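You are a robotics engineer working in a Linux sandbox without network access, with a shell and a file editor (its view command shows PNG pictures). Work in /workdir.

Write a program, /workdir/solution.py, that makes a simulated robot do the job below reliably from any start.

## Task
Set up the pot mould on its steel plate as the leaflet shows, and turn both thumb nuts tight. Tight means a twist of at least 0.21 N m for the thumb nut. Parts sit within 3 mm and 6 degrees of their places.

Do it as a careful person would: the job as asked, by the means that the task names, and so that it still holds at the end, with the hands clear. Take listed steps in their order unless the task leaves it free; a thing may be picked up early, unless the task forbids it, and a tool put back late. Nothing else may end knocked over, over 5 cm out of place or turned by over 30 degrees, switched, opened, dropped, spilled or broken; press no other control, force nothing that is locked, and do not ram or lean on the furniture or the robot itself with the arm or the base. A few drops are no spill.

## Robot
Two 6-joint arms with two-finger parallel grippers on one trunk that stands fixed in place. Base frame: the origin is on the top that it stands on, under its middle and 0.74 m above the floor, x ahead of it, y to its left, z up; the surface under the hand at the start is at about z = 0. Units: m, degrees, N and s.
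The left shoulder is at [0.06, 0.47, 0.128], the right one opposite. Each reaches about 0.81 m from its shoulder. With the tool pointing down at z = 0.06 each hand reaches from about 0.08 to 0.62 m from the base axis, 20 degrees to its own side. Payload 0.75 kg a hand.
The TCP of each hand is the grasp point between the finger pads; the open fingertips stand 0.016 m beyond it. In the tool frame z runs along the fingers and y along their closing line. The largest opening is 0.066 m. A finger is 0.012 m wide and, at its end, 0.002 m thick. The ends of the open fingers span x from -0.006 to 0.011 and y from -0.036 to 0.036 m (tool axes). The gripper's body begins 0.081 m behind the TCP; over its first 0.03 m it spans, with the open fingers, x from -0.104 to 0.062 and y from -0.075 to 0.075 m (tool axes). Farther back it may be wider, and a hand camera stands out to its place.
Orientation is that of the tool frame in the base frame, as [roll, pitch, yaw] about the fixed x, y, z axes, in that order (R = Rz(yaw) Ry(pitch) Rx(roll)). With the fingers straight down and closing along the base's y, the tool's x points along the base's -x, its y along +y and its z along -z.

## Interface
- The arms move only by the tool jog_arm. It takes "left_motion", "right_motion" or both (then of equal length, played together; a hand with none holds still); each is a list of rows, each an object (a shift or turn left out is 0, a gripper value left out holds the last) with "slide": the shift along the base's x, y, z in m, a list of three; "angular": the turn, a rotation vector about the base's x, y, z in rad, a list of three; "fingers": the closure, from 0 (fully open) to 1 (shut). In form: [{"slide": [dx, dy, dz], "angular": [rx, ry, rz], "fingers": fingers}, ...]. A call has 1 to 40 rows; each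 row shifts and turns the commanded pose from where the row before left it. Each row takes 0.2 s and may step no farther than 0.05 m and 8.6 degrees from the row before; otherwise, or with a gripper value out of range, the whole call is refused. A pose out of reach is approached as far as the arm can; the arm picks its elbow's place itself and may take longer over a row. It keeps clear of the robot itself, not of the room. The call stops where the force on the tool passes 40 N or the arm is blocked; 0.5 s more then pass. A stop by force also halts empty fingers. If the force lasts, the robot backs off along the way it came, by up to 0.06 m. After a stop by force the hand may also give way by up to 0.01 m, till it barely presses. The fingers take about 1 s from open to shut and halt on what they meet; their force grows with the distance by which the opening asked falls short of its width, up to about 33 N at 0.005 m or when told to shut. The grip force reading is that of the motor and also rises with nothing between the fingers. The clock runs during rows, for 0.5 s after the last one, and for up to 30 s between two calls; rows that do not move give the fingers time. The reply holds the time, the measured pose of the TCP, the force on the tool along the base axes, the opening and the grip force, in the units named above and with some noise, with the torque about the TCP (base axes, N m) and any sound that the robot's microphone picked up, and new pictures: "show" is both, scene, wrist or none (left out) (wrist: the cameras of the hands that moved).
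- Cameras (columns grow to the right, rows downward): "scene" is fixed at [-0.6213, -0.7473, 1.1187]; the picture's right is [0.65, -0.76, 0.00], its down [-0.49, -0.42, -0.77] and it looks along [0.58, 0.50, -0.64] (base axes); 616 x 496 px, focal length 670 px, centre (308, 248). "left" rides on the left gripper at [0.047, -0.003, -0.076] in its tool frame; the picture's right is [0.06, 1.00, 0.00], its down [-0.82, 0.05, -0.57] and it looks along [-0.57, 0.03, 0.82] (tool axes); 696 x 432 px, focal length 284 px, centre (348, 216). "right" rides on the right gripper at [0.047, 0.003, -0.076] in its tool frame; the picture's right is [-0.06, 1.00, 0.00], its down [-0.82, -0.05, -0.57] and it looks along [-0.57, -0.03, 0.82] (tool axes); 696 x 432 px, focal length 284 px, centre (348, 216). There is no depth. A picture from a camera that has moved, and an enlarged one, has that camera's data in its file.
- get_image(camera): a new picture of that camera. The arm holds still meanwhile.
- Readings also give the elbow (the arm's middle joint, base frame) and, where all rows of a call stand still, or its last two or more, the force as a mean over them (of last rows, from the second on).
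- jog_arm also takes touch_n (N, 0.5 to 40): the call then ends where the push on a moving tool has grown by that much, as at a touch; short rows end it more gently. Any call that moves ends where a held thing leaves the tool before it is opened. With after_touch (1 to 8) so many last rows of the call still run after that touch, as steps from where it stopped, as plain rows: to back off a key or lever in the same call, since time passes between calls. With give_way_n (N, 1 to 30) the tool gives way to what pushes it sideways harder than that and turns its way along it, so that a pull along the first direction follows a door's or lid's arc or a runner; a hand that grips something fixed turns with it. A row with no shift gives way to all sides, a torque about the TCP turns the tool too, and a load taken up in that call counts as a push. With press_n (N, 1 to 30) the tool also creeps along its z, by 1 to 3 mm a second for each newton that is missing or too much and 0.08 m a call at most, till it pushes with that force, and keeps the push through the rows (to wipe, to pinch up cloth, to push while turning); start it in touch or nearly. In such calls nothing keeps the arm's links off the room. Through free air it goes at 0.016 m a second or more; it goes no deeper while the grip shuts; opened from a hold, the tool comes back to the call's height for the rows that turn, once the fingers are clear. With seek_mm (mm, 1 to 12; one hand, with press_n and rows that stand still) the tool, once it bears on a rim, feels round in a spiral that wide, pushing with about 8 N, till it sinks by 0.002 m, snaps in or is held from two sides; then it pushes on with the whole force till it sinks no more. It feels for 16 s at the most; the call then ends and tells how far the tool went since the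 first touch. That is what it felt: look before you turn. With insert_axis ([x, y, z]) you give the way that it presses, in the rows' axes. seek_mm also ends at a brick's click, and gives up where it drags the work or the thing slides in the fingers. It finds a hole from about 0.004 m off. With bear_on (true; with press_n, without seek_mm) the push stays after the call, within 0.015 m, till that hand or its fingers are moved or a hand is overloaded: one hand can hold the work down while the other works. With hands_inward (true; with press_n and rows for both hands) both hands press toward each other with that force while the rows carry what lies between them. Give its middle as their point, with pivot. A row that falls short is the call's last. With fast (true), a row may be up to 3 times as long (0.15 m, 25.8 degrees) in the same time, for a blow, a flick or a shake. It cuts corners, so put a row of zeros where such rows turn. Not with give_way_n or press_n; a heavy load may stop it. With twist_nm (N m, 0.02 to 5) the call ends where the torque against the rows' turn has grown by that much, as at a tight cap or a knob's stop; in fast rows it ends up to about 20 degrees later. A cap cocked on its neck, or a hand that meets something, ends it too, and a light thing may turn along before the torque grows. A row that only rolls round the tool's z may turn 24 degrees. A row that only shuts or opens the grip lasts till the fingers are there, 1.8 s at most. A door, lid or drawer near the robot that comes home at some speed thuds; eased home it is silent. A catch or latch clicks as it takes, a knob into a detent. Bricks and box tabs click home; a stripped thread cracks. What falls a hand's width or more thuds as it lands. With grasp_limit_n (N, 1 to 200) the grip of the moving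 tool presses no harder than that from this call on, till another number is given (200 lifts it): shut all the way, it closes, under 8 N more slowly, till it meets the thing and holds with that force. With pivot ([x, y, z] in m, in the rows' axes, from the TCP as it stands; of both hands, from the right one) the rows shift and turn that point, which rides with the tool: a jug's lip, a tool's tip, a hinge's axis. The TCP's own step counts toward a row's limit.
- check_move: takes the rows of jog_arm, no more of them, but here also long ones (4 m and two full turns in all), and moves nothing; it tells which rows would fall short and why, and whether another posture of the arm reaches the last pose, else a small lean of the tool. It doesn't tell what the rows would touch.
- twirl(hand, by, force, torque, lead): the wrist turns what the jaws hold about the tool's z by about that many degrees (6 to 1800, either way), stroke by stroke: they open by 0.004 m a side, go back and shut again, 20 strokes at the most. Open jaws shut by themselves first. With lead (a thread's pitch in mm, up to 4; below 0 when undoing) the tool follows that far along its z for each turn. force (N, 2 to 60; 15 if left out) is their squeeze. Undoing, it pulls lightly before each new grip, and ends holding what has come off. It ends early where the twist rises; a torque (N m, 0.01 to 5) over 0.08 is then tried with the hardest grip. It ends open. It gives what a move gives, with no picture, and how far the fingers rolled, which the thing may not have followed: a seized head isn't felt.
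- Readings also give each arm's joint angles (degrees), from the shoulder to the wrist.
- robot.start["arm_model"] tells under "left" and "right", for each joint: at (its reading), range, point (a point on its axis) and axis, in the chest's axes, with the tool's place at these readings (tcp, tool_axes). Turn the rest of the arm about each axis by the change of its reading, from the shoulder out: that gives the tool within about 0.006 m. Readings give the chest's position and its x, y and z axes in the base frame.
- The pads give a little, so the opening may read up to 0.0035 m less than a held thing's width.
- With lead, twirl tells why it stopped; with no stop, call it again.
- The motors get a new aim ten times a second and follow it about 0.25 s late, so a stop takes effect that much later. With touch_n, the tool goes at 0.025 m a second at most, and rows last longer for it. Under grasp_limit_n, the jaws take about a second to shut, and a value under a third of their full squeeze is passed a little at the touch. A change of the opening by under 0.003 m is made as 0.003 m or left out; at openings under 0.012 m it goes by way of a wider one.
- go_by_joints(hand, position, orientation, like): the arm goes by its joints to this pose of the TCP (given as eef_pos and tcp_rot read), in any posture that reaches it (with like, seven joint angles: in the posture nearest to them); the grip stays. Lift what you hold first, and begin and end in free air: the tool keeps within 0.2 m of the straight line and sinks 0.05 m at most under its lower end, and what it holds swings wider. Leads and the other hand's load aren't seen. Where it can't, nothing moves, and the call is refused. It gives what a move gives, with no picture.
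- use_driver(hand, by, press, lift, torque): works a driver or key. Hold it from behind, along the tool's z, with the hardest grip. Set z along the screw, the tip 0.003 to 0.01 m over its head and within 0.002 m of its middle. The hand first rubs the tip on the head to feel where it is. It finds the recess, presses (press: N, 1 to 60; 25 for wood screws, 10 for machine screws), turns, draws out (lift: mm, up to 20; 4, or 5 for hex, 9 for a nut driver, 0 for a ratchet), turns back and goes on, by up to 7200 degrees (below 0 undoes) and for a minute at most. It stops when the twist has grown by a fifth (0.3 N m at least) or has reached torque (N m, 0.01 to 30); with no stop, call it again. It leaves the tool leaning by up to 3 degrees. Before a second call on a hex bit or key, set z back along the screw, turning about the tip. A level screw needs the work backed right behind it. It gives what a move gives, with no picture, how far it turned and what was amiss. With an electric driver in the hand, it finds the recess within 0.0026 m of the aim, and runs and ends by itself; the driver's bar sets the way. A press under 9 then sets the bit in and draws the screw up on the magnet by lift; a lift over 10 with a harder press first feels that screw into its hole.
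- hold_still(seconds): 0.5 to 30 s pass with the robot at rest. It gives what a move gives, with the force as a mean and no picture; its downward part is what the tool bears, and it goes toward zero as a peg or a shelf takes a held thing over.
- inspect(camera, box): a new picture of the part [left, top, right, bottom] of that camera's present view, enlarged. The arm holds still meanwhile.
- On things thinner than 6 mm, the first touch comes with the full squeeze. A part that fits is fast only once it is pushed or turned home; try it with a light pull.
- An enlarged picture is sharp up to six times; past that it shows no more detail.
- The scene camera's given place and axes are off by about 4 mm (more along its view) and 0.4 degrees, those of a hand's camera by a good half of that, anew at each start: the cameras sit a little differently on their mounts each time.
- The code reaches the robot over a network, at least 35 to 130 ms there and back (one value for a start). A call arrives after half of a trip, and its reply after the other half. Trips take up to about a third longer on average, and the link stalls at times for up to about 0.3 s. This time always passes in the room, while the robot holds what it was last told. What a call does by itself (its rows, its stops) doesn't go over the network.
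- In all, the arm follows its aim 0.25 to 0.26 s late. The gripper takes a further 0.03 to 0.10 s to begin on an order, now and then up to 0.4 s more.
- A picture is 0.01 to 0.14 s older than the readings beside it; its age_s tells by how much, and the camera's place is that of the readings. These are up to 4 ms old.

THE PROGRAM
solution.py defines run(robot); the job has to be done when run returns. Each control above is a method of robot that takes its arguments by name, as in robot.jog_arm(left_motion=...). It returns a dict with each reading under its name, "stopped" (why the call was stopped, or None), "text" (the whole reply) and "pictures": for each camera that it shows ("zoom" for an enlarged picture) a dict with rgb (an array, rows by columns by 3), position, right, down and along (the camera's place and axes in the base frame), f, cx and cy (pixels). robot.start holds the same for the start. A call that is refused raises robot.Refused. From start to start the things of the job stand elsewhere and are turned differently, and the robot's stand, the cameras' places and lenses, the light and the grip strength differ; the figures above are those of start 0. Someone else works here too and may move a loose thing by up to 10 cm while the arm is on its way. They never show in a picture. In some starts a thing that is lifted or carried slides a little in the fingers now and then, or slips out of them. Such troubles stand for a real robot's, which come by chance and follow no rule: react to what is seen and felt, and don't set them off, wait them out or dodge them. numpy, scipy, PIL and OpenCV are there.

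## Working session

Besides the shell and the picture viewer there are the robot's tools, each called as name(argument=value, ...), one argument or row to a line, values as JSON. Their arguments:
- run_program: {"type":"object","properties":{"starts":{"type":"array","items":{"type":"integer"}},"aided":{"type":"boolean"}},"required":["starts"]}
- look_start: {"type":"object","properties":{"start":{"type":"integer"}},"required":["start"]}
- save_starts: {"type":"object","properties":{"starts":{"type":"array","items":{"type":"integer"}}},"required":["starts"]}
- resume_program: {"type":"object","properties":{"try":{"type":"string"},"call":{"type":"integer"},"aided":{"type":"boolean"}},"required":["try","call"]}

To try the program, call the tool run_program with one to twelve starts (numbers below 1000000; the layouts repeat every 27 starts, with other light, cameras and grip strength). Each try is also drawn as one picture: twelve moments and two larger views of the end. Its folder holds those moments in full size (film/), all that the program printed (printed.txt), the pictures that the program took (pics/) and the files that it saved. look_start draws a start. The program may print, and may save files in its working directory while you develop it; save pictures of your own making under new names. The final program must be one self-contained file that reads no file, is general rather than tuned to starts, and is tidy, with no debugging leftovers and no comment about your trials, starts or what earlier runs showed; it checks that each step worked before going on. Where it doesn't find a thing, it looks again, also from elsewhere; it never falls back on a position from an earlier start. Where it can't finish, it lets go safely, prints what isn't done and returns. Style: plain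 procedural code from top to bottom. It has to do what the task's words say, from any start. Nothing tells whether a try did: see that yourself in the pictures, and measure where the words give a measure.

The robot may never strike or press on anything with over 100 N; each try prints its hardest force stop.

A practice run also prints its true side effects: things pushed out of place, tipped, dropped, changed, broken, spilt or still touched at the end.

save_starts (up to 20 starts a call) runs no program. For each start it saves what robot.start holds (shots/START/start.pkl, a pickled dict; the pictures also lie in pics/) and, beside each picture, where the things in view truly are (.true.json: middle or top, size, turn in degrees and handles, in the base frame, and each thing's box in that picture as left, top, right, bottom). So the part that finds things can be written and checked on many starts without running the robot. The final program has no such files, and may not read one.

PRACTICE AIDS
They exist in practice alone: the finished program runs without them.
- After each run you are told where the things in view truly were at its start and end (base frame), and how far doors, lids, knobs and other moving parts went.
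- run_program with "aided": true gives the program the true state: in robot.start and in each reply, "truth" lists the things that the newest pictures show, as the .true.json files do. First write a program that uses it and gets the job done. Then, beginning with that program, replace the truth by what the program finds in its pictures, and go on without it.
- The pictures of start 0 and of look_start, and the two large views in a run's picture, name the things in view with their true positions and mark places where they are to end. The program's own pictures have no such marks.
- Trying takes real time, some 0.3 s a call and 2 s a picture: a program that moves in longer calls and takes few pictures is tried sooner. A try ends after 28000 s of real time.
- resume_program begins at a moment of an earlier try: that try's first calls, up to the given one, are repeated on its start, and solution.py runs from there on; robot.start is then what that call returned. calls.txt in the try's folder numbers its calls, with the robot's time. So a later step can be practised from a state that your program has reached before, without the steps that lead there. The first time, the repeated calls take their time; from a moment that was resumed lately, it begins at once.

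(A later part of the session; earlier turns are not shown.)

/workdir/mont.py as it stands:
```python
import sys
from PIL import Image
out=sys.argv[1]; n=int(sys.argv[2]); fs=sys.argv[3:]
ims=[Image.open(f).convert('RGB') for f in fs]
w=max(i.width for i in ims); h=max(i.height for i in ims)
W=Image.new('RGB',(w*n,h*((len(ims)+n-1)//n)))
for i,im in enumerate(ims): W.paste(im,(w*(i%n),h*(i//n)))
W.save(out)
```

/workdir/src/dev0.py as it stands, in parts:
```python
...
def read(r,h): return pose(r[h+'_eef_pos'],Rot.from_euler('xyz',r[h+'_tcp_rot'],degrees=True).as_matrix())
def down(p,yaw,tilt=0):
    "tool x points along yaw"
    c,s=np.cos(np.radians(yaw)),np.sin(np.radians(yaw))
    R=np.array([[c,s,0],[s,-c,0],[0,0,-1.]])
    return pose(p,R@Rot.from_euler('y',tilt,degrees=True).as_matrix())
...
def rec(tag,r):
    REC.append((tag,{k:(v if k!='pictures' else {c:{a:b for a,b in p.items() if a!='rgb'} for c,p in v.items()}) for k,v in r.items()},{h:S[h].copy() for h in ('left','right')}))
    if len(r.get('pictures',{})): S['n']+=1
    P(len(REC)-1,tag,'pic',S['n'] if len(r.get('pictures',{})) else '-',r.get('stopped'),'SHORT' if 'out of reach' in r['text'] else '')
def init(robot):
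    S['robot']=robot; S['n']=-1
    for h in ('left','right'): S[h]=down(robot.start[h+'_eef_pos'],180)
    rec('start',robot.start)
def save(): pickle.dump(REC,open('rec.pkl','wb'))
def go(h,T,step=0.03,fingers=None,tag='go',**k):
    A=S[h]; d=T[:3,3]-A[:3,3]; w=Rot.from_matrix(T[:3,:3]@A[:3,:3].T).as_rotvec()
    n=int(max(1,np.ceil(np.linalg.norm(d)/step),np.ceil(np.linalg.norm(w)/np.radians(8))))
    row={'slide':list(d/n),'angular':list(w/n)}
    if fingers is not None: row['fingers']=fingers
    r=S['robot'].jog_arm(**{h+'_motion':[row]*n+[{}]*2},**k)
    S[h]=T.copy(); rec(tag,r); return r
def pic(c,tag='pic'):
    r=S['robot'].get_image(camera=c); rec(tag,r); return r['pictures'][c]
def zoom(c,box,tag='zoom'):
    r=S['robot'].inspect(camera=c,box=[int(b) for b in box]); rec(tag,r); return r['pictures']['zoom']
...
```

```bash
cd /workdir; cat > src/geom.py <<'EOF'
# ---------------------------------------------------------------- poses

def pose(p=(0, 0, 0), R=None):
    T = np.eye(4)
    T[:3, 3] = p
    if R is not None:
        T[:3, :3] = R
    return T


def turn(vector):
    return Rotation.from_rotvec(vector).as_matrix()


def spin(axis, degrees):
    """The pose that turns about the x, y or z axis."""
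    return pose(R=turn(np.eye(3)["xyz".index(axis)] * np.radians(degrees)))


def flat(x, y, yaw, z=0.0):
    return pose((x, y, z)) @ spin("z", yaw)


def inv(T):
    return pose(-T[:3, :3].T @ T[:3, 3], T[:3, :3].T)


def carry(T, points):
    return np.asarray(points) @ T[:3, :3].T + T[:3, 3]


def gap(A, B):
    """Shift and rotation vector that lead from pose A to pose B."""
    return np.r_[B[:3, 3] - A[:3, 3], Rotation.from_matrix(B[:3, :3] @ A[:3, :3].T).as_rotvec()]


def nudged(T, d):
    return pose(T[:3, 3] + d[:3], turn(d[3:]) @ T[:3, :3])


def yaw_of(T):
    return np.degrees(np.arctan2(T[1, 0], T[0, 0]))


def lean_of(T):
    return np.degrees(np.arccos(np.clip(T[2, 2], -1, 1)))


def spread(mm, degrees):
    """Six standard deviations, from one or three values each for the shift and the turn."""
    return np.r_[np.ones(3) * mm * MM, np.radians(np.ones(3) * degrees)]


# ---------------------------------------------------------------- shapes (given in mm)

def solid(lower, upper, round_sided=False):
    """The convex solid between two polygons."""
    lower, upper = np.array(lower, float) * MM, np.array(upper, float) * MM
    corners = np.r_[lower, upper]
    planes = ConvexHull(corners).equations
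    planes = planes[np.unique(planes.round(6), axis=0, return_index=True)[1]]
    edges = [(a, b) for ring in (lower, upper) for a, b in zip(ring, np.roll(ring, 1, 0))]
    return {"corners": corners, "planes": planes, "edges": [] if round_sided else edges + list(zip(lower, upper))}


def block(x0, x1, y0, y1, z0, z1, inset=0.0):
    def ring(z, d):
        return [(x0 + d, y0 + d, z), (x1 - d, y0 + d, z), (x1 - d, y1 - d, z), (x0 + d, y1 - d, z)]
    return solid(ring(z0, 0), ring(z1, inset))


def chamfered(x0, x1, y0, y1, z0, z1, chamfer):
    return [block(x0, x1, y0, y1, z0, z1 - chamfer), block(x0, x1, y0, y1, z1 - chamfer, z1, chamfer)]


def circle(x, radius, z, count, phase=0.0):
    a = np.arange(count) * 2 * np.pi / count + phase
    return np.c_[x + radius * np.cos(a), radius * np.sin(a), np.full(count, float(z))]


def inside(shape, points, margin=0.0):
    depth = points @ shape["planes"][:, :3].T + shape["planes"][:, 3]
    return (np.maximum.reduceat(depth, shape["firsts"], 1) < margin).any(1)


def make_shape(solids, rods=(), rings=(), lines=(), pitch=1.5):
    """A shape: its solids, and points with tangents along its creases, rims and drawn lines.

    A rod is (x, radius, z0, z1), a ring (x, radius, z), both upright on the x axis."""
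    solids = list(solids) + [solid(circle(x, r, z0, 10), circle(x, r, z1, 10), True) for x, r, z0, z1 in rods]
    shape = {"planes": np.concatenate([s["planes"] for s in solids]),
             "firsts": np.cumsum([0] + [len(s["planes"]) for s in solids[:-1]]),
             "corners": np.concatenate([s["corners"] for s in solids]),
             "rods": np.array(rods, float).reshape(-1, 4) * MM}
    points, tangents = [np.zeros((0, 3))], [np.zeros((0, 3))]
    around = circle(0, 0.05 * MM, 0, 32, 0.05)
    segments = [(a, b, True) for s in solids for a, b in s["edges"]]
    for a, b, crease in segments + [(np.array(a) * MM, np.array(b) * MM, False) for a, b in lines]:
        length = np.linalg.norm(b - a)
        count = int(length / (pitch * MM) + 0.6)
        along = (b - a) / length
        p = a + np.outer((np.arange(count) + 0.5) / max(count, 1), b - a)
        if crease and count:
            across = np.linalg.svd(along[None])[2][1:]
            filled = inside(shape, (p[:, None] + around[:, :2] @ across).reshape(-1, 3)).reshape(count, -1).sum(1)
            p = p[(abs(filled - 16) > 1) & (filled < 31)]
        points.append(p)
        tangents.append(np.tile(along, (len(p), 1)))
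    for x, radius, z in rings:
        count = int(np.clip(radius * 5, 16, 48))
        points.append(circle(x, radius, z, count) * MM)
        tangents.append(circle(0, 1, 0, count, np.pi / 2))
    points, tangents = np.concatenate(points), np.concatenate(tangents)
    once = np.sort(np.unique(np.round(points / MM + 0.013, 1), axis=0, return_index=True)[1])
    shape["points"], shape["tangents"] = points[once], tangents[once]
    low, high = shape["corners"].min(0), shape["corners"].max(0)
    shape["middle"], shape["radius"] = (low + high) / 2, np.linalg.norm(high - low) / 2
    return shape
EOF
cat > src/head.py <<'EOF'
import cv2
import numpy as np
from scipy.optimize import least_squares
from scipy.spatial import ConvexHull
from scipy.spatial.transform import Rotation

MM = 0.001

EOF
cat > src/fit.py <<'EOF'
# ---------------------------------------------------------------- matching shapes to pictures
# A node is a pose that hangs on a parent node (or on the base frame), with or without a shape.
# A view is a picture with the node of its camera.

def node(T, shape=None, parent=None):
    return {"T": T, "shape": shape, "parent": parent}


def world(n):
    return n["T"] if n["parent"] is None else world(n["parent"]) @ n["T"]


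def hangs_on(n, ancestor):
    return n is not None and (n is ancestor or hangs_on(n["parent"], ancestor))


def camera_pose(picture):
    axes = np.array([picture["right"], picture["down"], picture["along"]], float).T
    return pose(picture["position"], Rotation.from_matrix(axes).as_matrix())


def make_view(picture, camera):
    rgb = np.asarray(picture["rgb"], np.float32)
    return {"rgb": rgb, "tone": cv2.GaussianBlur(np.log(rgb + 25), (0, 0), 0.7), "camera": camera,
            "f": picture["f"], "centre": np.array([picture["cx"], picture["cy"]]) - 0.5,
            "size": np.array(rgb.shape[1::-1])}


def project(view, points):
    """Pixels and depths of points of the base frame."""
    p = carry(inv(world(view["camera"])), points)
    return view["centre"] + view["f"] * p[..., :2] / np.maximum(p[..., 2:], 1e-3), p[..., 2]


def in_frame(view, pixels, border=2):
    return ((pixels >= border) & (pixels <= view["size"] - 1 - border)).all(-1)


def hidden(eye, points, bodies):
    """Which points the bodies hide from the eye."""
    covered = np.zeros(len(points), bool)
    rays = points - eye
    for body in bodies:
        shape, T = body["shape"], world(body)
        to_middle = carry(T, shape["middle"]) - eye
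        t = np.clip(rays @ to_middle / (rays ** 2).sum(1), 0, 1)
        near = np.flatnonzero(~covered & (np.linalg.norm(t[:, None] * rays - to_middle, axis=1) < shape["radius"]))
        if len(near):
            normals, offsets = shape["planes"][:, :3], shape["planes"][:, 3] + 0.06 * MM
            d0 = normals @ carry(inv(T), eye) + offsets
            d1 = carry(inv(T), points[near]) @ normals.T + offsets
            cross = d0 / np.where(d0 == d1, 1e-12, d0 - d1)
            enter = np.where(d0 > 0, np.where(d1 > 0, 2, cross), 0)
            leave = np.where((d0 <= 0) & (d1 > 0), cross, 1)
            covered[near] = (np.maximum.reduceat(enter, shape["firsts"], 1)
                             < np.minimum.reduceat(leave, shape["firsts"], 1)).any(1)
    return covered


def outline(view, body, bodies, spacing=4.0):
    """The body's edge points that the view shows, with their tangents, in the body's frame."""
    shape, T = body["shape"], world(body)
    eye = world(view["camera"])[:3, 3]
    points, tangents = [shape["points"]], [shape["tangents"]]
    for x, radius, z0, z1 in shape["rods"]:
        away = carry(inv(T), eye)[:2] - (x, 0)
        if np.hypot(*away) > 1.2 * radius:
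            z = np.arange(z0 + 0.75 * MM, z1, 1.5 * MM)
            for side in (-1, 1):
                a = np.arctan2(away[1], away[0]) + side * np.arccos(radius / np.hypot(*away))
                points.append(np.c_[0 * z + x + radius * np.cos(a), 0 * z + radius * np.sin(a), z])
                tangents.append(np.tile((0.0, 0.0, 1.0), (len(z), 1)))
    points, tangents = np.concatenate(points), np.concatenate(tangents)
    pixels, depth = project(view, carry(T, points))
    step = np.linalg.norm(project(view, carry(T, points + MM * tangents))[0] - pixels, axis=1)
    keep = np.flatnonzero(in_frame(view, pixels, 4) & (depth > 0.01) & (step > 0.2 * MM * view["f"] / depth))
    travelled = np.cumsum(np.minimum(1.5 * step[keep] / spacing, 1))
    keep = keep[np.diff(np.floor(travelled), prepend=0) > 0]
    keep = keep[~hidden(eye, carry(T, points[keep]), bodies)]
    return points[keep], tangents[keep]


def edge_normals(view, T, points, tangents):
    pixels = project(view, carry(T, points))[0]
    d = project(view, carry(T, points + 0.2 * MM * tangents))[0] - pixels
    return pixels, np.c_[-d[:, 1], d[:, 0]] / np.linalg.norm(d, axis=1, keepdims=True)


def sample(image, pixels):
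    pixels = pixels.astype(np.float32)
    return cv2.remap(image, pixels[..., 0], pixels[..., 1], cv2.INTER_LINEAR, borderMode=cv2.BORDER_REPLICATE)


def edge_offsets(view, pixels, normals, reach):
    """Offsets along the normals of the likeliest few edges, and how clear each is (0 to 1)."""
    steps = np.arange(-np.ceil(reach) - 4, np.ceil(reach) + 5)
    line = pixels[:, None] + steps[:, None] * normals[:, None]
    side = normals[:, None, ::-1] * (1, -1)
    profile = sum(sample(view["tone"], line + k * side) for k in (-1.5, 0, 1.5)) / 3
    slope = (profile[:, 2:] - profile[:, :-2]) / 2
    strength = np.linalg.norm(slope, axis=2)
    before, here, after = strength[:, 2:-4], strength[:, 3:-3], strength[:, 4:-2]
    sharp = here - np.minimum(strength[:, :-6], strength[:, 6:])
    offsets = steps[4:-4] + np.clip((after - before) / (2 * np.maximum(2 * here - before - after, 1e-6)), -0.5, 0.5)
    clear = np.where((here >= before) & (here > after), sharp ** 2 / (sharp ** 2 + 0.03 ** 2) * (sharp > 0.008), 0)
    best = np.argsort(-clear * np.exp(-0.5 * (offsets / reach) ** 2), 1)[:, :4]
    return np.take_along_axis(offsets, best, 1), np.take_along_axis(clear, best, 1)


def fit(views, targets, bodies, free, reaches):
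    """Move the free nodes until the targets' edges lie on the edges in the views.

    free lists (node, its expected pose, six standard deviations); bodies may hide edges; reaches
    are the shrinking search distances in mm. Gives the covariance of the free nodes and, for each
    target, the share of its shown edge points that were matched and their number."""
    prior = np.concatenate([sigma for _, _, sigma in free]) ** -2.0
    for reach in reaches:
        found = []
        for view in views:
            for k, target in enumerate(targets):
                points, tangents = outline(view, target, bodies)
                if len(points):
                    pixels, normals = edge_normals(view, world(target), points, tangents)
                    scale = view["f"] * MM / np.median(project(view, carry(world(target), points))[1])
                    width = max(reach * scale, 1.5)
                    offsets, clear = edge_offsets(view, pixels, normals, width)
                    found.append((view, k, points, normals, (pixels * normals).sum(1)[:, None] + offsets, clear, width, scale))
        for narrowing in (0.6, 0.45, 0.35):
            H = np.diag(prior)
            g = prior * np.concatenate([gap(n["T"], expected) for n, expected, _ in free])
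            matched = np.zeros((len(targets), 2))
            for view, k, points, normals, places, clear, width, scale in found:
                p = carry(world(targets[k]), points)
                pixels, depth = project(view, p)
                misses = places - (pixels * normals).sum(1)[:, None]
                likely = clear * np.exp(-0.5 * (misses / (narrowing * width)) ** 2)
                total = likely.sum(1)
                miss = (likely * misses).sum(1) / (total + 1e-9)
                weight = total / (total + 0.25) / (1.0 + (0.3 * scale) ** 2)
                pull = np.c_[normals * view["f"], -((pixels - view["centre"]) * normals).sum(1)] / depth[:, None]
                pull = pull @ world(view["camera"])[:3, :3].T
                J = np.zeros((len(p), len(prior)))
                for i, (n, _, _) in enumerate(free):
                    sign = hangs_on(targets[k], n) - hangs_on(view["camera"], n)
                    if sign:
                        axes = np.eye(3) if n["parent"] is None else world(n["parent"])[:3, :3]
                        J[:, 6 * i:6 * i + 6] = sign * np.c_[pull @ axes, np.cross(p - world(n)[:3, 3], pull) @ axes]
                H += J.T @ (J * weight[:, None])
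                g += J.T @ (weight * miss)
                matched[k] += ((clear > 0.2) & (abs(misses) < max(1.0, 0.4 * scale))).any(1).sum(), len(p)
            change = np.linalg.solve(H, g)
            for i, (n, _, _) in enumerate(free):
                n["T"] = nudged(n["T"], change[6 * i:6 * i + 6])
    return np.linalg.inv(H), matched[:, 0] / np.maximum(matched[:, 1], 1), matched[:, 1]


def edge_field(view, blur):
    """How strong an edge lies near each pixel, for eight directions of its normal."""
    if ("field", blur) not in view:
        tone = cv2.GaussianBlur(view["tone"], (0, 0), 0.6)
        gx, gy = cv2.Sobel(tone, -1, 1, 0, scale=1 / 8), cv2.Sobel(tone, -1, 0, 1, scale=1 / 8)
        xx, xy, yy = (gx * gx).sum(2), (gx * gy).sum(2), (gy * gy).sum(2)
        strength = np.sqrt(xx + yy)
        strength = np.maximum(strength - cv2.morphologyEx(strength, cv2.MORPH_OPEN, np.ones((5, 5), np.uint8)), 0)
        strength = strength ** 2 / (strength ** 2 + 0.03 ** 2)
        direction = np.arctan2(2 * xy, xx - yy) / 2
        disc = cv2.getStructuringElement(cv2.MORPH_ELLIPSE, (2 * int(blur) + 1,) * 2)
        layers = [strength * np.cos(direction - k * np.pi / 8) ** 16 for k in range(8)]
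        view["field", blur] = np.array([cv2.GaussianBlur(cv2.dilate(a.astype(np.float32), disc), (0, 0), 0.5 + blur / 2)
                                        for a in layers])
    return view["field", blur]


def edge_scores(view, body, bodies, poses, blur, most=300):
    """The summed edge support for the body at each of these poses near its own, and the number of points."""
    points, tangents = outline(view, body, bodies)
    if not len(points):
        return np.zeros(len(poses)), 0
    some = np.linspace(0, len(points) - 1, min(most, len(points))).astype(int)
    normals = edge_normals(view, world(body), points[some], tangents[some])[1]
    layer = np.round(np.arctan2(normals[:, 1], normals[:, 0]) * 8 / np.pi).astype(int) % 8
    moved = np.einsum("kij,nj->kni", poses[:, :3, :3], points[some]) + poses[:, None, :3, 3]
    pixels = project(view, moved)[0]
    u = np.clip(np.round(pixels), 0, view["size"] - 1).astype(int)
    support = edge_field(view, blur)[layer, u[..., 1], u[..., 0]] * in_frame(view, pixels)
    return support.mean(1) * len(points), len(points)


def pose_grid(T, pivot, *ranges):
    """Poses round T: every mix of these shifts (mm) and turns (degrees) about the pivot."""
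    d = np.stack(np.meshgrid(*ranges, indexing="ij"), -1).reshape(-1, 6)
    R = turn(np.radians(d[:, 3:]))
    poses = np.tile(np.eye(4), (len(d), 1, 1))
    poses[:, :3, :3] = R @ T[:3, :3]
    poses[:, :3, 3] = R @ (T[:3, 3] - pivot) + pivot + d[:, :3] * MM
    return poses
EOF
cat > dv.py <<'EOF'
"offline helpers"
import pickle, glob, json, os, sys
from PIL import Image
def use(*names):
    for n in names: exec(compile(open(f'/workdir/src/{n}.py').read(),f'src/{n}.py','exec'),globals())
def loadpic(f):
    p=json.load(open(f[:-4]+'.json')); p['rgb']=np.array(Image.open(f).convert('RGB')); return p
def draw(view,targets,bodies,scale=1,cols=((0,255,0),(255,0,255),(0,255,255),(255,255,0),(255,0,0))):
    im=cv2.resize(np.clip(view['rgb'],0,255).astype(np.uint8),None,fx=scale,fy=scale,interpolation=cv2.INTER_CUBIC)
    for k,t in enumerate(targets):
        pts,tan=outline(view,t,bodies)
        if not len(pts): continue
        u=project(view,carry(world(t),pts))[0]
        for a in np.round((u+0.5)*scale-0.5).astype(int): cv2.circle(im,tuple(int(x) for x in a),1 if scale>1 else 0,cols[k%len(cols)],-1)
    return im
def montage(ims,n,out='/workdir/v/a.png'):
    h=max(i.shape[0] for i in ims); w=max(i.shape[1] for i in ims)
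    W=np.zeros((h*((len(ims)+n-1)//n),w*n,3),np.uint8)
    for i,im in enumerate(ims): W[h*(i//n):h*(i//n)+im.shape[0],w*(i%n):w*(i%n)+im.shape[1]]=im
    Image.fromarray(W).save(out)
def unproj(view,u,z):
    T=world(view['camera']); d=T[:3,:3]@np.r_[(np.array(u)-view['centre'])/view['f'],1]
    return T[:3,3]+d*(z-T[2,3])/d[2]
def fmt(d): return ' '.join(f'{x:6.2f}' for x in np.r_[d[:3]*1e3,np.degrees(d[3:])])
use('head','geom','fit')
EOF
P=runs/004_start11/pics; python3 mont.py v/a.png 3 $P/002_zoom.png $P/003_zoom.png $P/008_zoom.png $P/009_zoom.png $P/011_zoom.png $P/005_zoom.png
```

```text
(no output)
```

View /workdir/v/a.png

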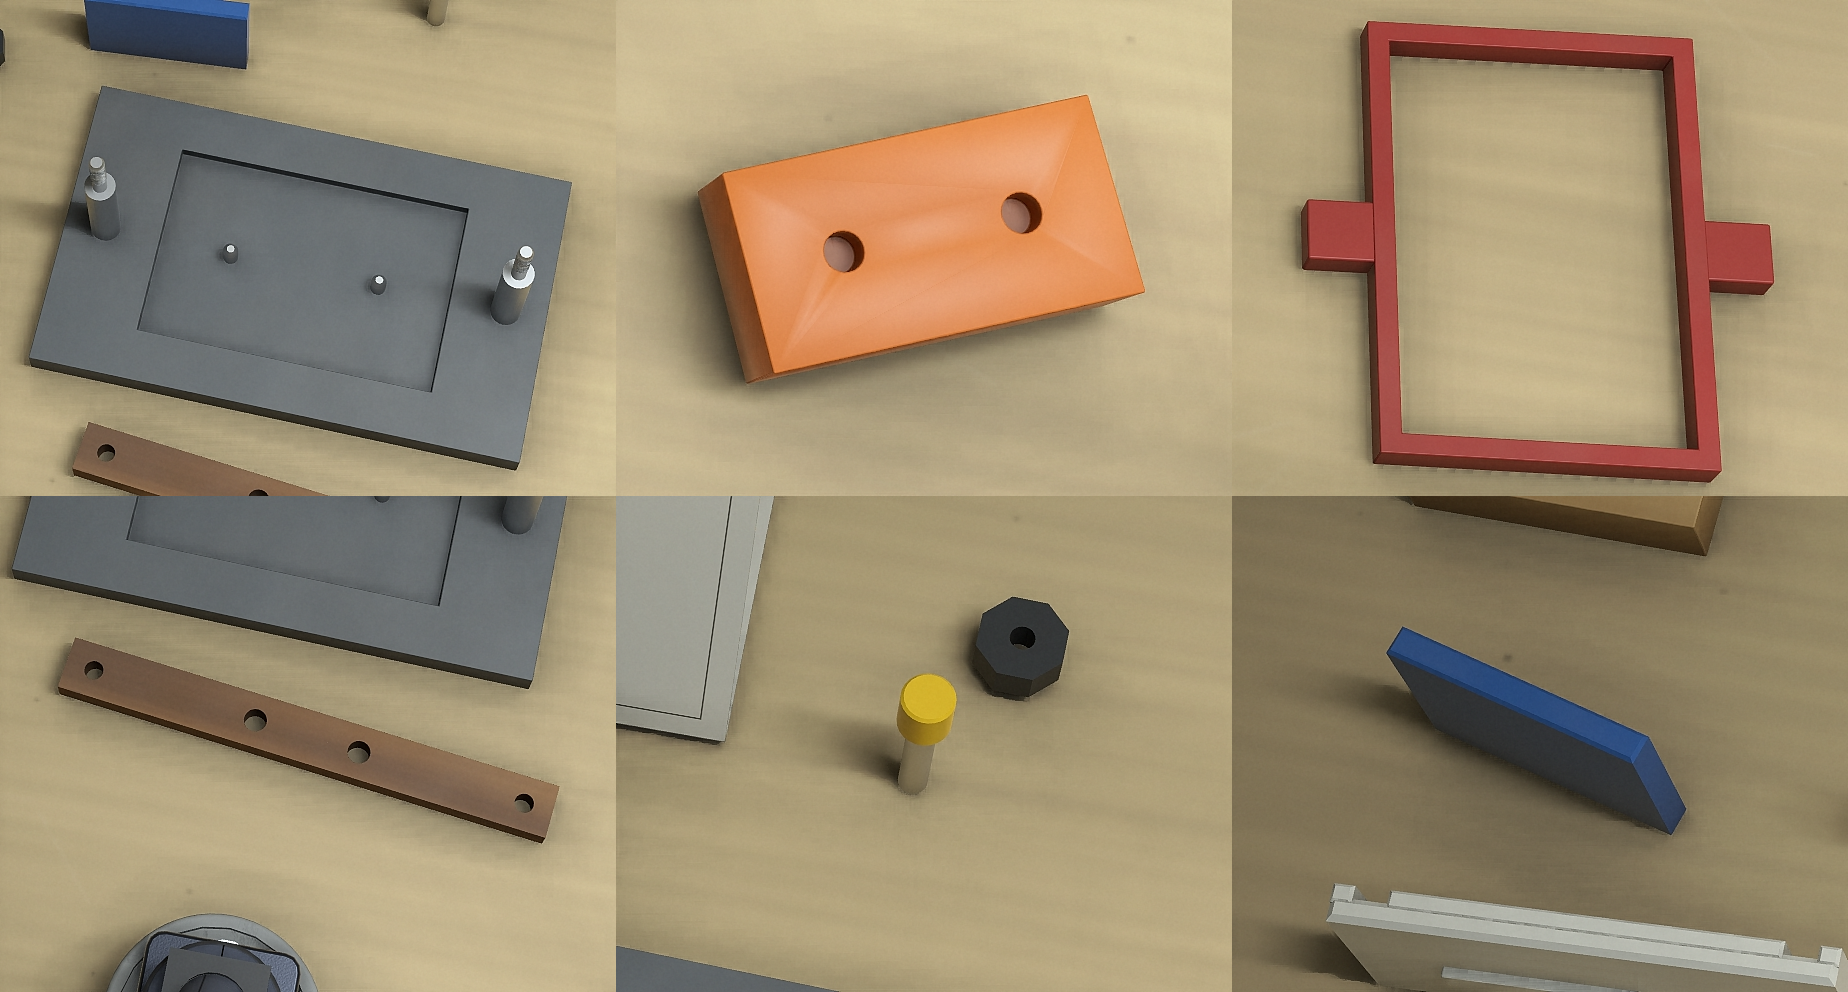

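```bash
cd /workdir; cat > t1.py <<'EOF'
from dv import *
def V(f):
    p=loadpic(f); return make_view(p,node(camera_pose(p)))
P='runs/004_start11/pics/'
def loc(v,pts,o,xa):
    pass
v=V(P+'002_zoom.png')
c=[unproj(v,u,0.012) for u in [(102,86),(572,182),(518,463),(30,358)]]
print('plate sides',[round(np.linalg.norm(c[i]-c[i-1])*1e3,1) for i in range(4)])
o=np.mean(c,0); ex=(c[1]-c[0]+c[2]-c[3]); ex/=np.linalg.norm(ex); ey=np.array([-ex[1],ex[0],0])
def L(u,z,v=v): d=unproj(v,u,z)-o; return (round(d@ex*1e3,1),round(d@ey*1e3,1))
print('recess',[L(u,0.012) for u in [(182,150),(469,209),(432,392),(137,329)]])
print('bottom corner',[L((517,469),0.0)], 'floor',L((184,156),0.007))
for z in (0.016,0.019): print('dowel top',z,L((231,248),z),L((379,279),z))
print('stud top',L((97,163),0.102),L((526,252),0.102))
for z in (.072,0.078): print('shoulder',z,L((100,186),z),L((519,273),z), L((85,186),z),L((115,186),z))
v=V(P+'003_zoom.png')
c=[unproj(v,np.array(u)-(616,0),0.046) for u in [(724,173),(1087,95),(1144,292),(774,373),(844,251),(1021,212),(823,251),(864,251)]]
d=lambda i,j: round(np.linalg.norm(c[i]-c[j])*1e3,1)
print('core',d(0,1),d(1,2),d(4,5),d(6,7))
v=V(P+'008_zoom.png')
c=[unproj(v,np.array(u)-(1232,0),0.012) for u in [(1368,21),(1693,39),(1721,471),(1380,457),(1389,40),(1674,57),(1698,449),(1401,433),(1308,200),(1309,264),(1373,203)]]
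print('collar',d(0,1),d(1,2),d(4,5),d(5,6),'tab',d(8,9),d(8,10))
v=V(P+'009_zoom.png')
c=[unproj(v,np.array(u)-(0,496),0.014) for u in [(75,638),(559,786),(544,835),(94,669),(524,802),(255,719),(358,751),(84,669),(104,669),(244,719),(267,719)]]
print('bar',d(0,1),d(1,2),d(3,4),d(5,6),d(7,8),d(9,10))
v=V(P+'011_zoom.png')
c=[unproj(v,np.array(u)-(616,496),0.018) for u in [(1013,597),(1031,679),(1010,637),(1035,637),(977,643),(1069,631)]]
print('nut',d(0,1),d(2,3),d(4,5))
c=[unproj(v,np.array(u)-(616,496),0.03) for u in [(902,760),(932,764)]]
print('pin',d(0,1))
v=V(P+'005_zoom.png')
c=[unproj(v,np.array(u)-(1232,496),0.0605) for u in [(1332,901),(1840,968),(1333,884),(1356,886),(1390,892),(1785,942),(1819,946),(1842,949)]]
print('wall',d(2,7),d(2,3),d(3,4),d(4,5),d(5,6),d(6,7))
EOF
python3 t1.py
```

```text
plate sides [np.float64(160.1), np.float64(260.2), np.float64(160.3), np.float64(258.7)]
recess [(np.float64(-78.9), np.float64(52.5)), (np.float64(78.8), np.float64(52.7)), (np.float64(79.2), np.float64(-52.4)), (np.float64(-78.5), np.float64(-52.3))]
bottom corner [(np.float64(130.4), np.float64(-79.9))] floor (np.float64(-77.7), np.float64(51.4))
dowel top 0.016 (np.float64(-40.1), np.float64(1.5)) (np.float64(39.9), np.float64(1.4))
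dowel top 0.019 (np.float64(-39.8), np.float64(0.3)) (np.float64(39.9), np.float64(0.3))
stud top (np.float64(-106.6), np.float64(-1.5)) (np.float64(108.7), np.float64(-1.5))
shoulder 0.072 (np.float64(-107.1), np.float64(-1.3)) (np.float64(108.7), np.float64(-1.2)) (np.float64(-114.5), np.float64(-3.0)) (np.float64(-99.7), np.float64(0.4))
shoulder 0.078 (np.float64(-106.1), np.float64(-3.7)) (np.float64(108.4), np.float64(-3.6)) (np.float64(-113.5), np.float64(-5.3)) (np.float64(-98.7), np.float64(-2.0))
core 106.5 55.4 51.5 11.5
collar 120.4 172.4 105.4 156.5 tab 25.7 23.7
bar 243.2 24.9 215.5 51.7 9.7 11.0
nut 31.4 8.4 31.3
pin 9.9
wall 156.8 7.1 10.7 121.6 10.4 7.0
```

```bash
cd /workdir; cat > src/e2.py <<'EOF'
def proj(p, P):
    d=np.asarray(P)-p['position']
    return np.array([p['cx']+p['f']*d@p['right']/(d@p['along']), p['cy']+p['f']*d@p['down']/(d@p['along'])]), d@p['along']
def run(robot):
    init(robot)
    sc=robot.start['pictures']['scene']
    def z(c,size,tag):
        u,dd=proj(sc,c); w=max(52,size*sc['f']/dd*0.6)
        b=[max(0,u[0]-w),max(0,u[1]-w*.8),min(616,u[0]+w),min(496,u[1]+w*.8)]
        if b[2]-b[0]>20 and b[3]-b[1]>20: zoom('scene',b,tag)
    for yaw in (180,90):
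        go('right',down([0.3,-0.15,0.25],yaw)); z([0.3,-0.15,0.33],0.25,'hand')
    go('right',down([0.3,-0.15,0.25],180))
    go('left',down([0.27,0.4,0.37],180)); go('right',down([0.1,-0.2,0.37],180))
    pic('scene')
    for t in robot.start['truth']: z(t['centre'],t['size'][0],t['name'])
    save()
EOF
cat src/dev0.py src/e2.py > solution.py
```

```text
(no output)
```

run_program(
  starts=[23,17,24,10],
  aided=true,
)

```text
start 23: the program ran to its end; ended at 17 s after 22 calls; force stops 0; side effects: none; picture: runs/007_start23/film.png
truly, at the start (base frame, m): mould plate middle [0.306, -0.01, 0.051], turned -112.0 degrees; mould core middle [0.027, -0.143, 0.023], turned -72.0 degrees; long wall middle [0.271, 0.477, 0.031], turned -155.0 degrees; end wall middle [0.289, 0.372, 0.031], turned -99.0 degrees; long wall middle [0.231, 0.304, 0.031], turned 99.0 degrees; end wall middle [0.406, 0.221, 0.031], turned -96.0 degrees; collar middle [0.324, -0.361, 0.006], turned -120.0 degrees; clamp bar middle [0.136, 0.092, 0.007], turned 98.0 degrees; drain pin middle [0.055, 0.263, 0.03], turned -97.0 degrees; drain pin middle [0.417, 0.355, 0.03], turned -71.0 degrees; thumb nut middle [0.315, 0.266, 0.009], turned -62.0 degrees; thumb nut middle [0.307, 0.188, 0.009], turned -174.0 degrees; pin holder middle [0.368, 0.355, 0.011], turned -90.0 degrees; leaflet middle [0.544, 0.3, 0.133], turned -90.0 degrees
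truly, at the end (base frame, m): mould plate middle [0.306, -0.01, 0.051], turned -112.0 degrees; mould core middle [0.027, -0.143, 0.023], turned -72.0 degrees; long wall middle [0.271, 0.477, 0.031], turned -155.0 degrees; end wall middle [0.289, 0.372, 0.031], turned -99.0 degrees; long wall middle [0.231, 0.304, 0.031], turned 99.0 degrees; end wall middle [0.406, 0.221, 0.031], turned -96.0 degrees; collar middle [0.324, -0.361, 0.006], turned -120.0 degrees; clamp bar middle [0.136, 0.092, 0.007], turned 98.0 degrees; drain pin middle [0.055, 0.263, 0.03], turned -97.0 degrees; drain pin middle [0.417, 0.355, 0.03], turned -71.0 degrees; thumb nut middle [0.315, 0.266, 0.009], turned -62.0 degrees; thumb nut middle [0.307, 0.188, 0.009], turned -174.0 degrees; pin holder middle [0.368, 0.355, 0.011], turned -90.0 degrees; leaflet middle [0.544, 0.3, 0.133], turned -90.0 degrees

start 17: the program ran to its end; ended at 15 s after 22 calls; force stops 0; side effects: none; picture: runs/007_start17/film.png
truly, at the start (base frame, m): mould plate middle [0.243, -0.007, 0.051], turned 86.0 degrees; mould core middle [0.232, -0.244, 0.023], turned -116.0 degrees; long wall middle [0.048, 0.29, 0.031], turned 164.0 degrees; end wall middle [0.157, 0.247, 0.031], turned -105.0 degrees; long wall middle [0.241, 0.271, 0.031], turned -87.0 degrees; end wall middle [0.297, 0.263, 0.031], turned -113.0 degrees; collar middle [0.451, -0.287, 0.006], turned 54.0 degrees; clamp bar middle [0.035, -0.198, 0.007], turned -83.0 degrees; drain pin middle [0.359, 0.129, 0.03], turned -160.0 degrees; drain pin middle [0.372, 0.234, 0.03], turned 21.0 degrees; thumb nut middle [0.189, 0.412, 0.009], turned 164.0 degrees; thumb nut middle [0.484, 0.005, 0.009], turned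 -152.0 degrees; leaflet middle [0.54, 0.276, 0.133], turned -92.0 degrees; pin holder middle [0.368, 0.355, 0.011], turned -90.0 degrees
truly, at the end (base frame, m): mould plate middle [0.243, -0.007, 0.051], turned 86.0 degrees; mould core middle [0.232, -0.244, 0.023], turned -116.0 degrees; long wall middle [0.048, 0.29, 0.031], turned 164.0 degrees; end wall middle [0.157, 0.247, 0.031], turned -105.0 degrees; long wall middle [0.241, 0.271, 0.031], turned -87.0 degrees; end wall middle [0.297, 0.263, 0.031], turned -113.0 degrees; collar middle [0.451, -0.287, 0.006], turned 54.0 degrees; clamp bar middle [0.035, -0.198, 0.007], turned -83.0 degrees; drain pin middle [0.359, 0.129, 0.03], turned -160.0 degrees; drain pin middle [0.372, 0.234, 0.03], turned 21.0 degrees; thumb nut middle [0.189, 0.412, 0.009], turned 164.0 degrees; thumb nut middle [0.484, 0.005, 0.009], turned -152.0 degrees; pin holder middle [0.368, 0.355, 0.011], turned -90.0 degrees; leaflet middle [0.54, 0.276, 0.133], turned -92.0 degrees

start 24: the program ran to its end; ended at 16 s after 22 calls; force stops 0; side effects: none; picture: runs/007_start24/film.png
truly, at the start (base frame, m): mould plate middle [0.388, -0.024, 0.051], turned -90.0 degrees; mould core middle [0.218, -0.23, 0.023], turned -133.0 degrees; long wall middle [0.113, 0.331, 0.031], turned -156.0 degrees; end wall middle [0.415, 0.262, 0.031], turned -95.0 degrees; long wall middle [0.249, 0.279, 0.031], turned -74.0 degrees; end wall middle [0.469, 0.209, 0.031], turned -99.0 degrees; collar middle [0.528, -0.305, 0.006], turned -125.0 degrees; clamp bar middle [0.259, 0.032, 0.007], turned 82.0 degrees; drain pin middle [0.34, 0.246, 0.03], turned -107.0 degrees; drain pin middle [0.508, 0.059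, 0.03], turned -7.0 degrees; thumb nut middle [0.417, 0.465, 0.009], turned -156.0 degrees; thumb nut middle [0.513, -0.074, 0.009], turned -130.0 degrees; pin holder middle [0.468, 0.355, 0.011], turned -90.0 degrees; leaflet middle [0.651, 0.274, 0.133], turned -90.0 degrees
truly, at the end (base frame, m): mould plate middle [0.388, -0.024, 0.051], turned -90.0 degrees; mould core middle [0.218, -0.23, 0.023], turned -133.0 degrees; long wall middle [0.113, 0.331, 0.031], turned -156.0 degrees; end wall middle [0.415, 0.262, 0.031], turned -95.0 degrees; long wall middle [0.249, 0.279, 0.031], turned -74.0 degrees; end wall middle [0.469, 0.209, 0.031], turned -99.0 degrees; collar middle [0.528, -0.305, 0.006], turned -125.0 degrees; clamp bar middle [0.259, 0.032, 0.007], turned 82.0 degrees; drain pin middle [0.34, 0.246, 0.03], turned -107.0 degrees; drain pin middle [0.508, 0.059, 0.03], turned -7.0 degrees; thumb nut middle [0.417, 0.465, 0.009], turned -156.0 degrees; thumb nut middle [0.513, -0.074, 0.009], turned -130.0 degrees; pin holder middle [0.468, 0.355, 0.011], turned -90.0 degrees

start 10: the program ran to its end; ended at 16 s after 22 calls; force stops 0; side effects: none; picture: runs/007_start10/film.png
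truly, at the start (base frame, m): mould plate middle [0.343, -0.048, 0.051], turned -78.0 degrees; mould core middle [0.125, -0.183, 0.023], turned -1.0 degrees; long wall middle [0.217, 0.275, 0.031], turned -92.0 degrees; end wall middle [0.297, 0.309, 0.031], turned -96.0 degrees; long wall middle [0.124, 0.139, 0.031], turned -4.0 degrees; end wall middle [0.447, 0.16, 0.031], turned -88.0 degrees; collar middle [0.414, -0.339, 0.006], turned 104.0 degrees; clamp bar middle [0.208, -0.05, 0.007], turned -90.0 degrees; drain pin middle [0.355, 0.441, 0.03], turned 163.0 degrees; drain pin middle [0.115, 0.259, 0.03], turned 125.0 degrees; thumb nut middle [0.321, 0.192, 0.009], turned 69.0 degrees; thumb nut middle [0.515, 0.005, 0.009], turned 82.0 degrees; pin holder middle [0.418, 0.305, 0.011], turned -90.0 degrees; leaflet middle [0.594, 0.25, 0.133], turned -90.0 degrees
truly, at the end (base frame, m): mould plate middle [0.343, -0.048, 0.051], turned -78.0 degrees; mould core middle [0.125, -0.183, 0.023], turned -1.0 degrees; long wall middle [0.217, 0.275, 0.031], turned -92.0 degrees; end wall middle [0.297, 0.309, 0.031], turned -96.0 degrees; long wall middle [0.124, 0.139, 0.031], turned -4.0 degrees; end wall middle [0.447, 0.16, 0.031], turned -88.0 degrees; collar middle [0.414, -0.339, 0.006], turned 104.0 degrees; clamp bar middle [0.208, -0.05, 0.007], turned -90.0 degrees; drain pin middle [0.355, 0.441, 0.03], turned 163.0 degrees; drain pin middle [0.115, 0.259, 0.03], turned 125.0 degrees; thumb nut middle [0.321, 0.192, 0.009], turned 69.0 degrees; thumb nut middle [0.515, 0.005, 0.009], turned 82.0 degrees; pin holder middle [0.418, 0.305, 0.011], turned -90.0 degrees; leaflet middle [0.594, 0.25, 0.133], turned -90.0 degrees
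```

```bash
cd /workdir; cat >> dv.py <<'EOF'
def loadrun(d):
    "records with their pictures attached"
    R=pickle.load(open(d+'/rec.pkl','rb')); fs=sorted(glob.glob(d+'/pics/*.png')); nums=sorted({os.path.basename(f)[:3] for f in fs}); k=0
    for tag,r,c in R:
        if r.get('pictures'):
            for cam,p in r['pictures'].items(): p['file']=f'{d}/pics/{nums[k]}_{cam}.png'; p['rgb']=np.array(Image.open(p['file']).convert('RGB'))
            k+=1
    return R
EOF
python3 -c "
from dv import *
R=loadrun('runs/007_start23'); R2=loadrun('runs/007_start17')
g=lambda R,t:[r['pictures']['zoom']['rgb'] for tag,r,c in R if tag==t]
montage(g(R,'hand')+g(R2,'hand')[:1]+g(R,'mould plate')+g(R,'thumb nut')[1:]+g(R,'leaflet'),3)
"
```

```text
(no output)
```

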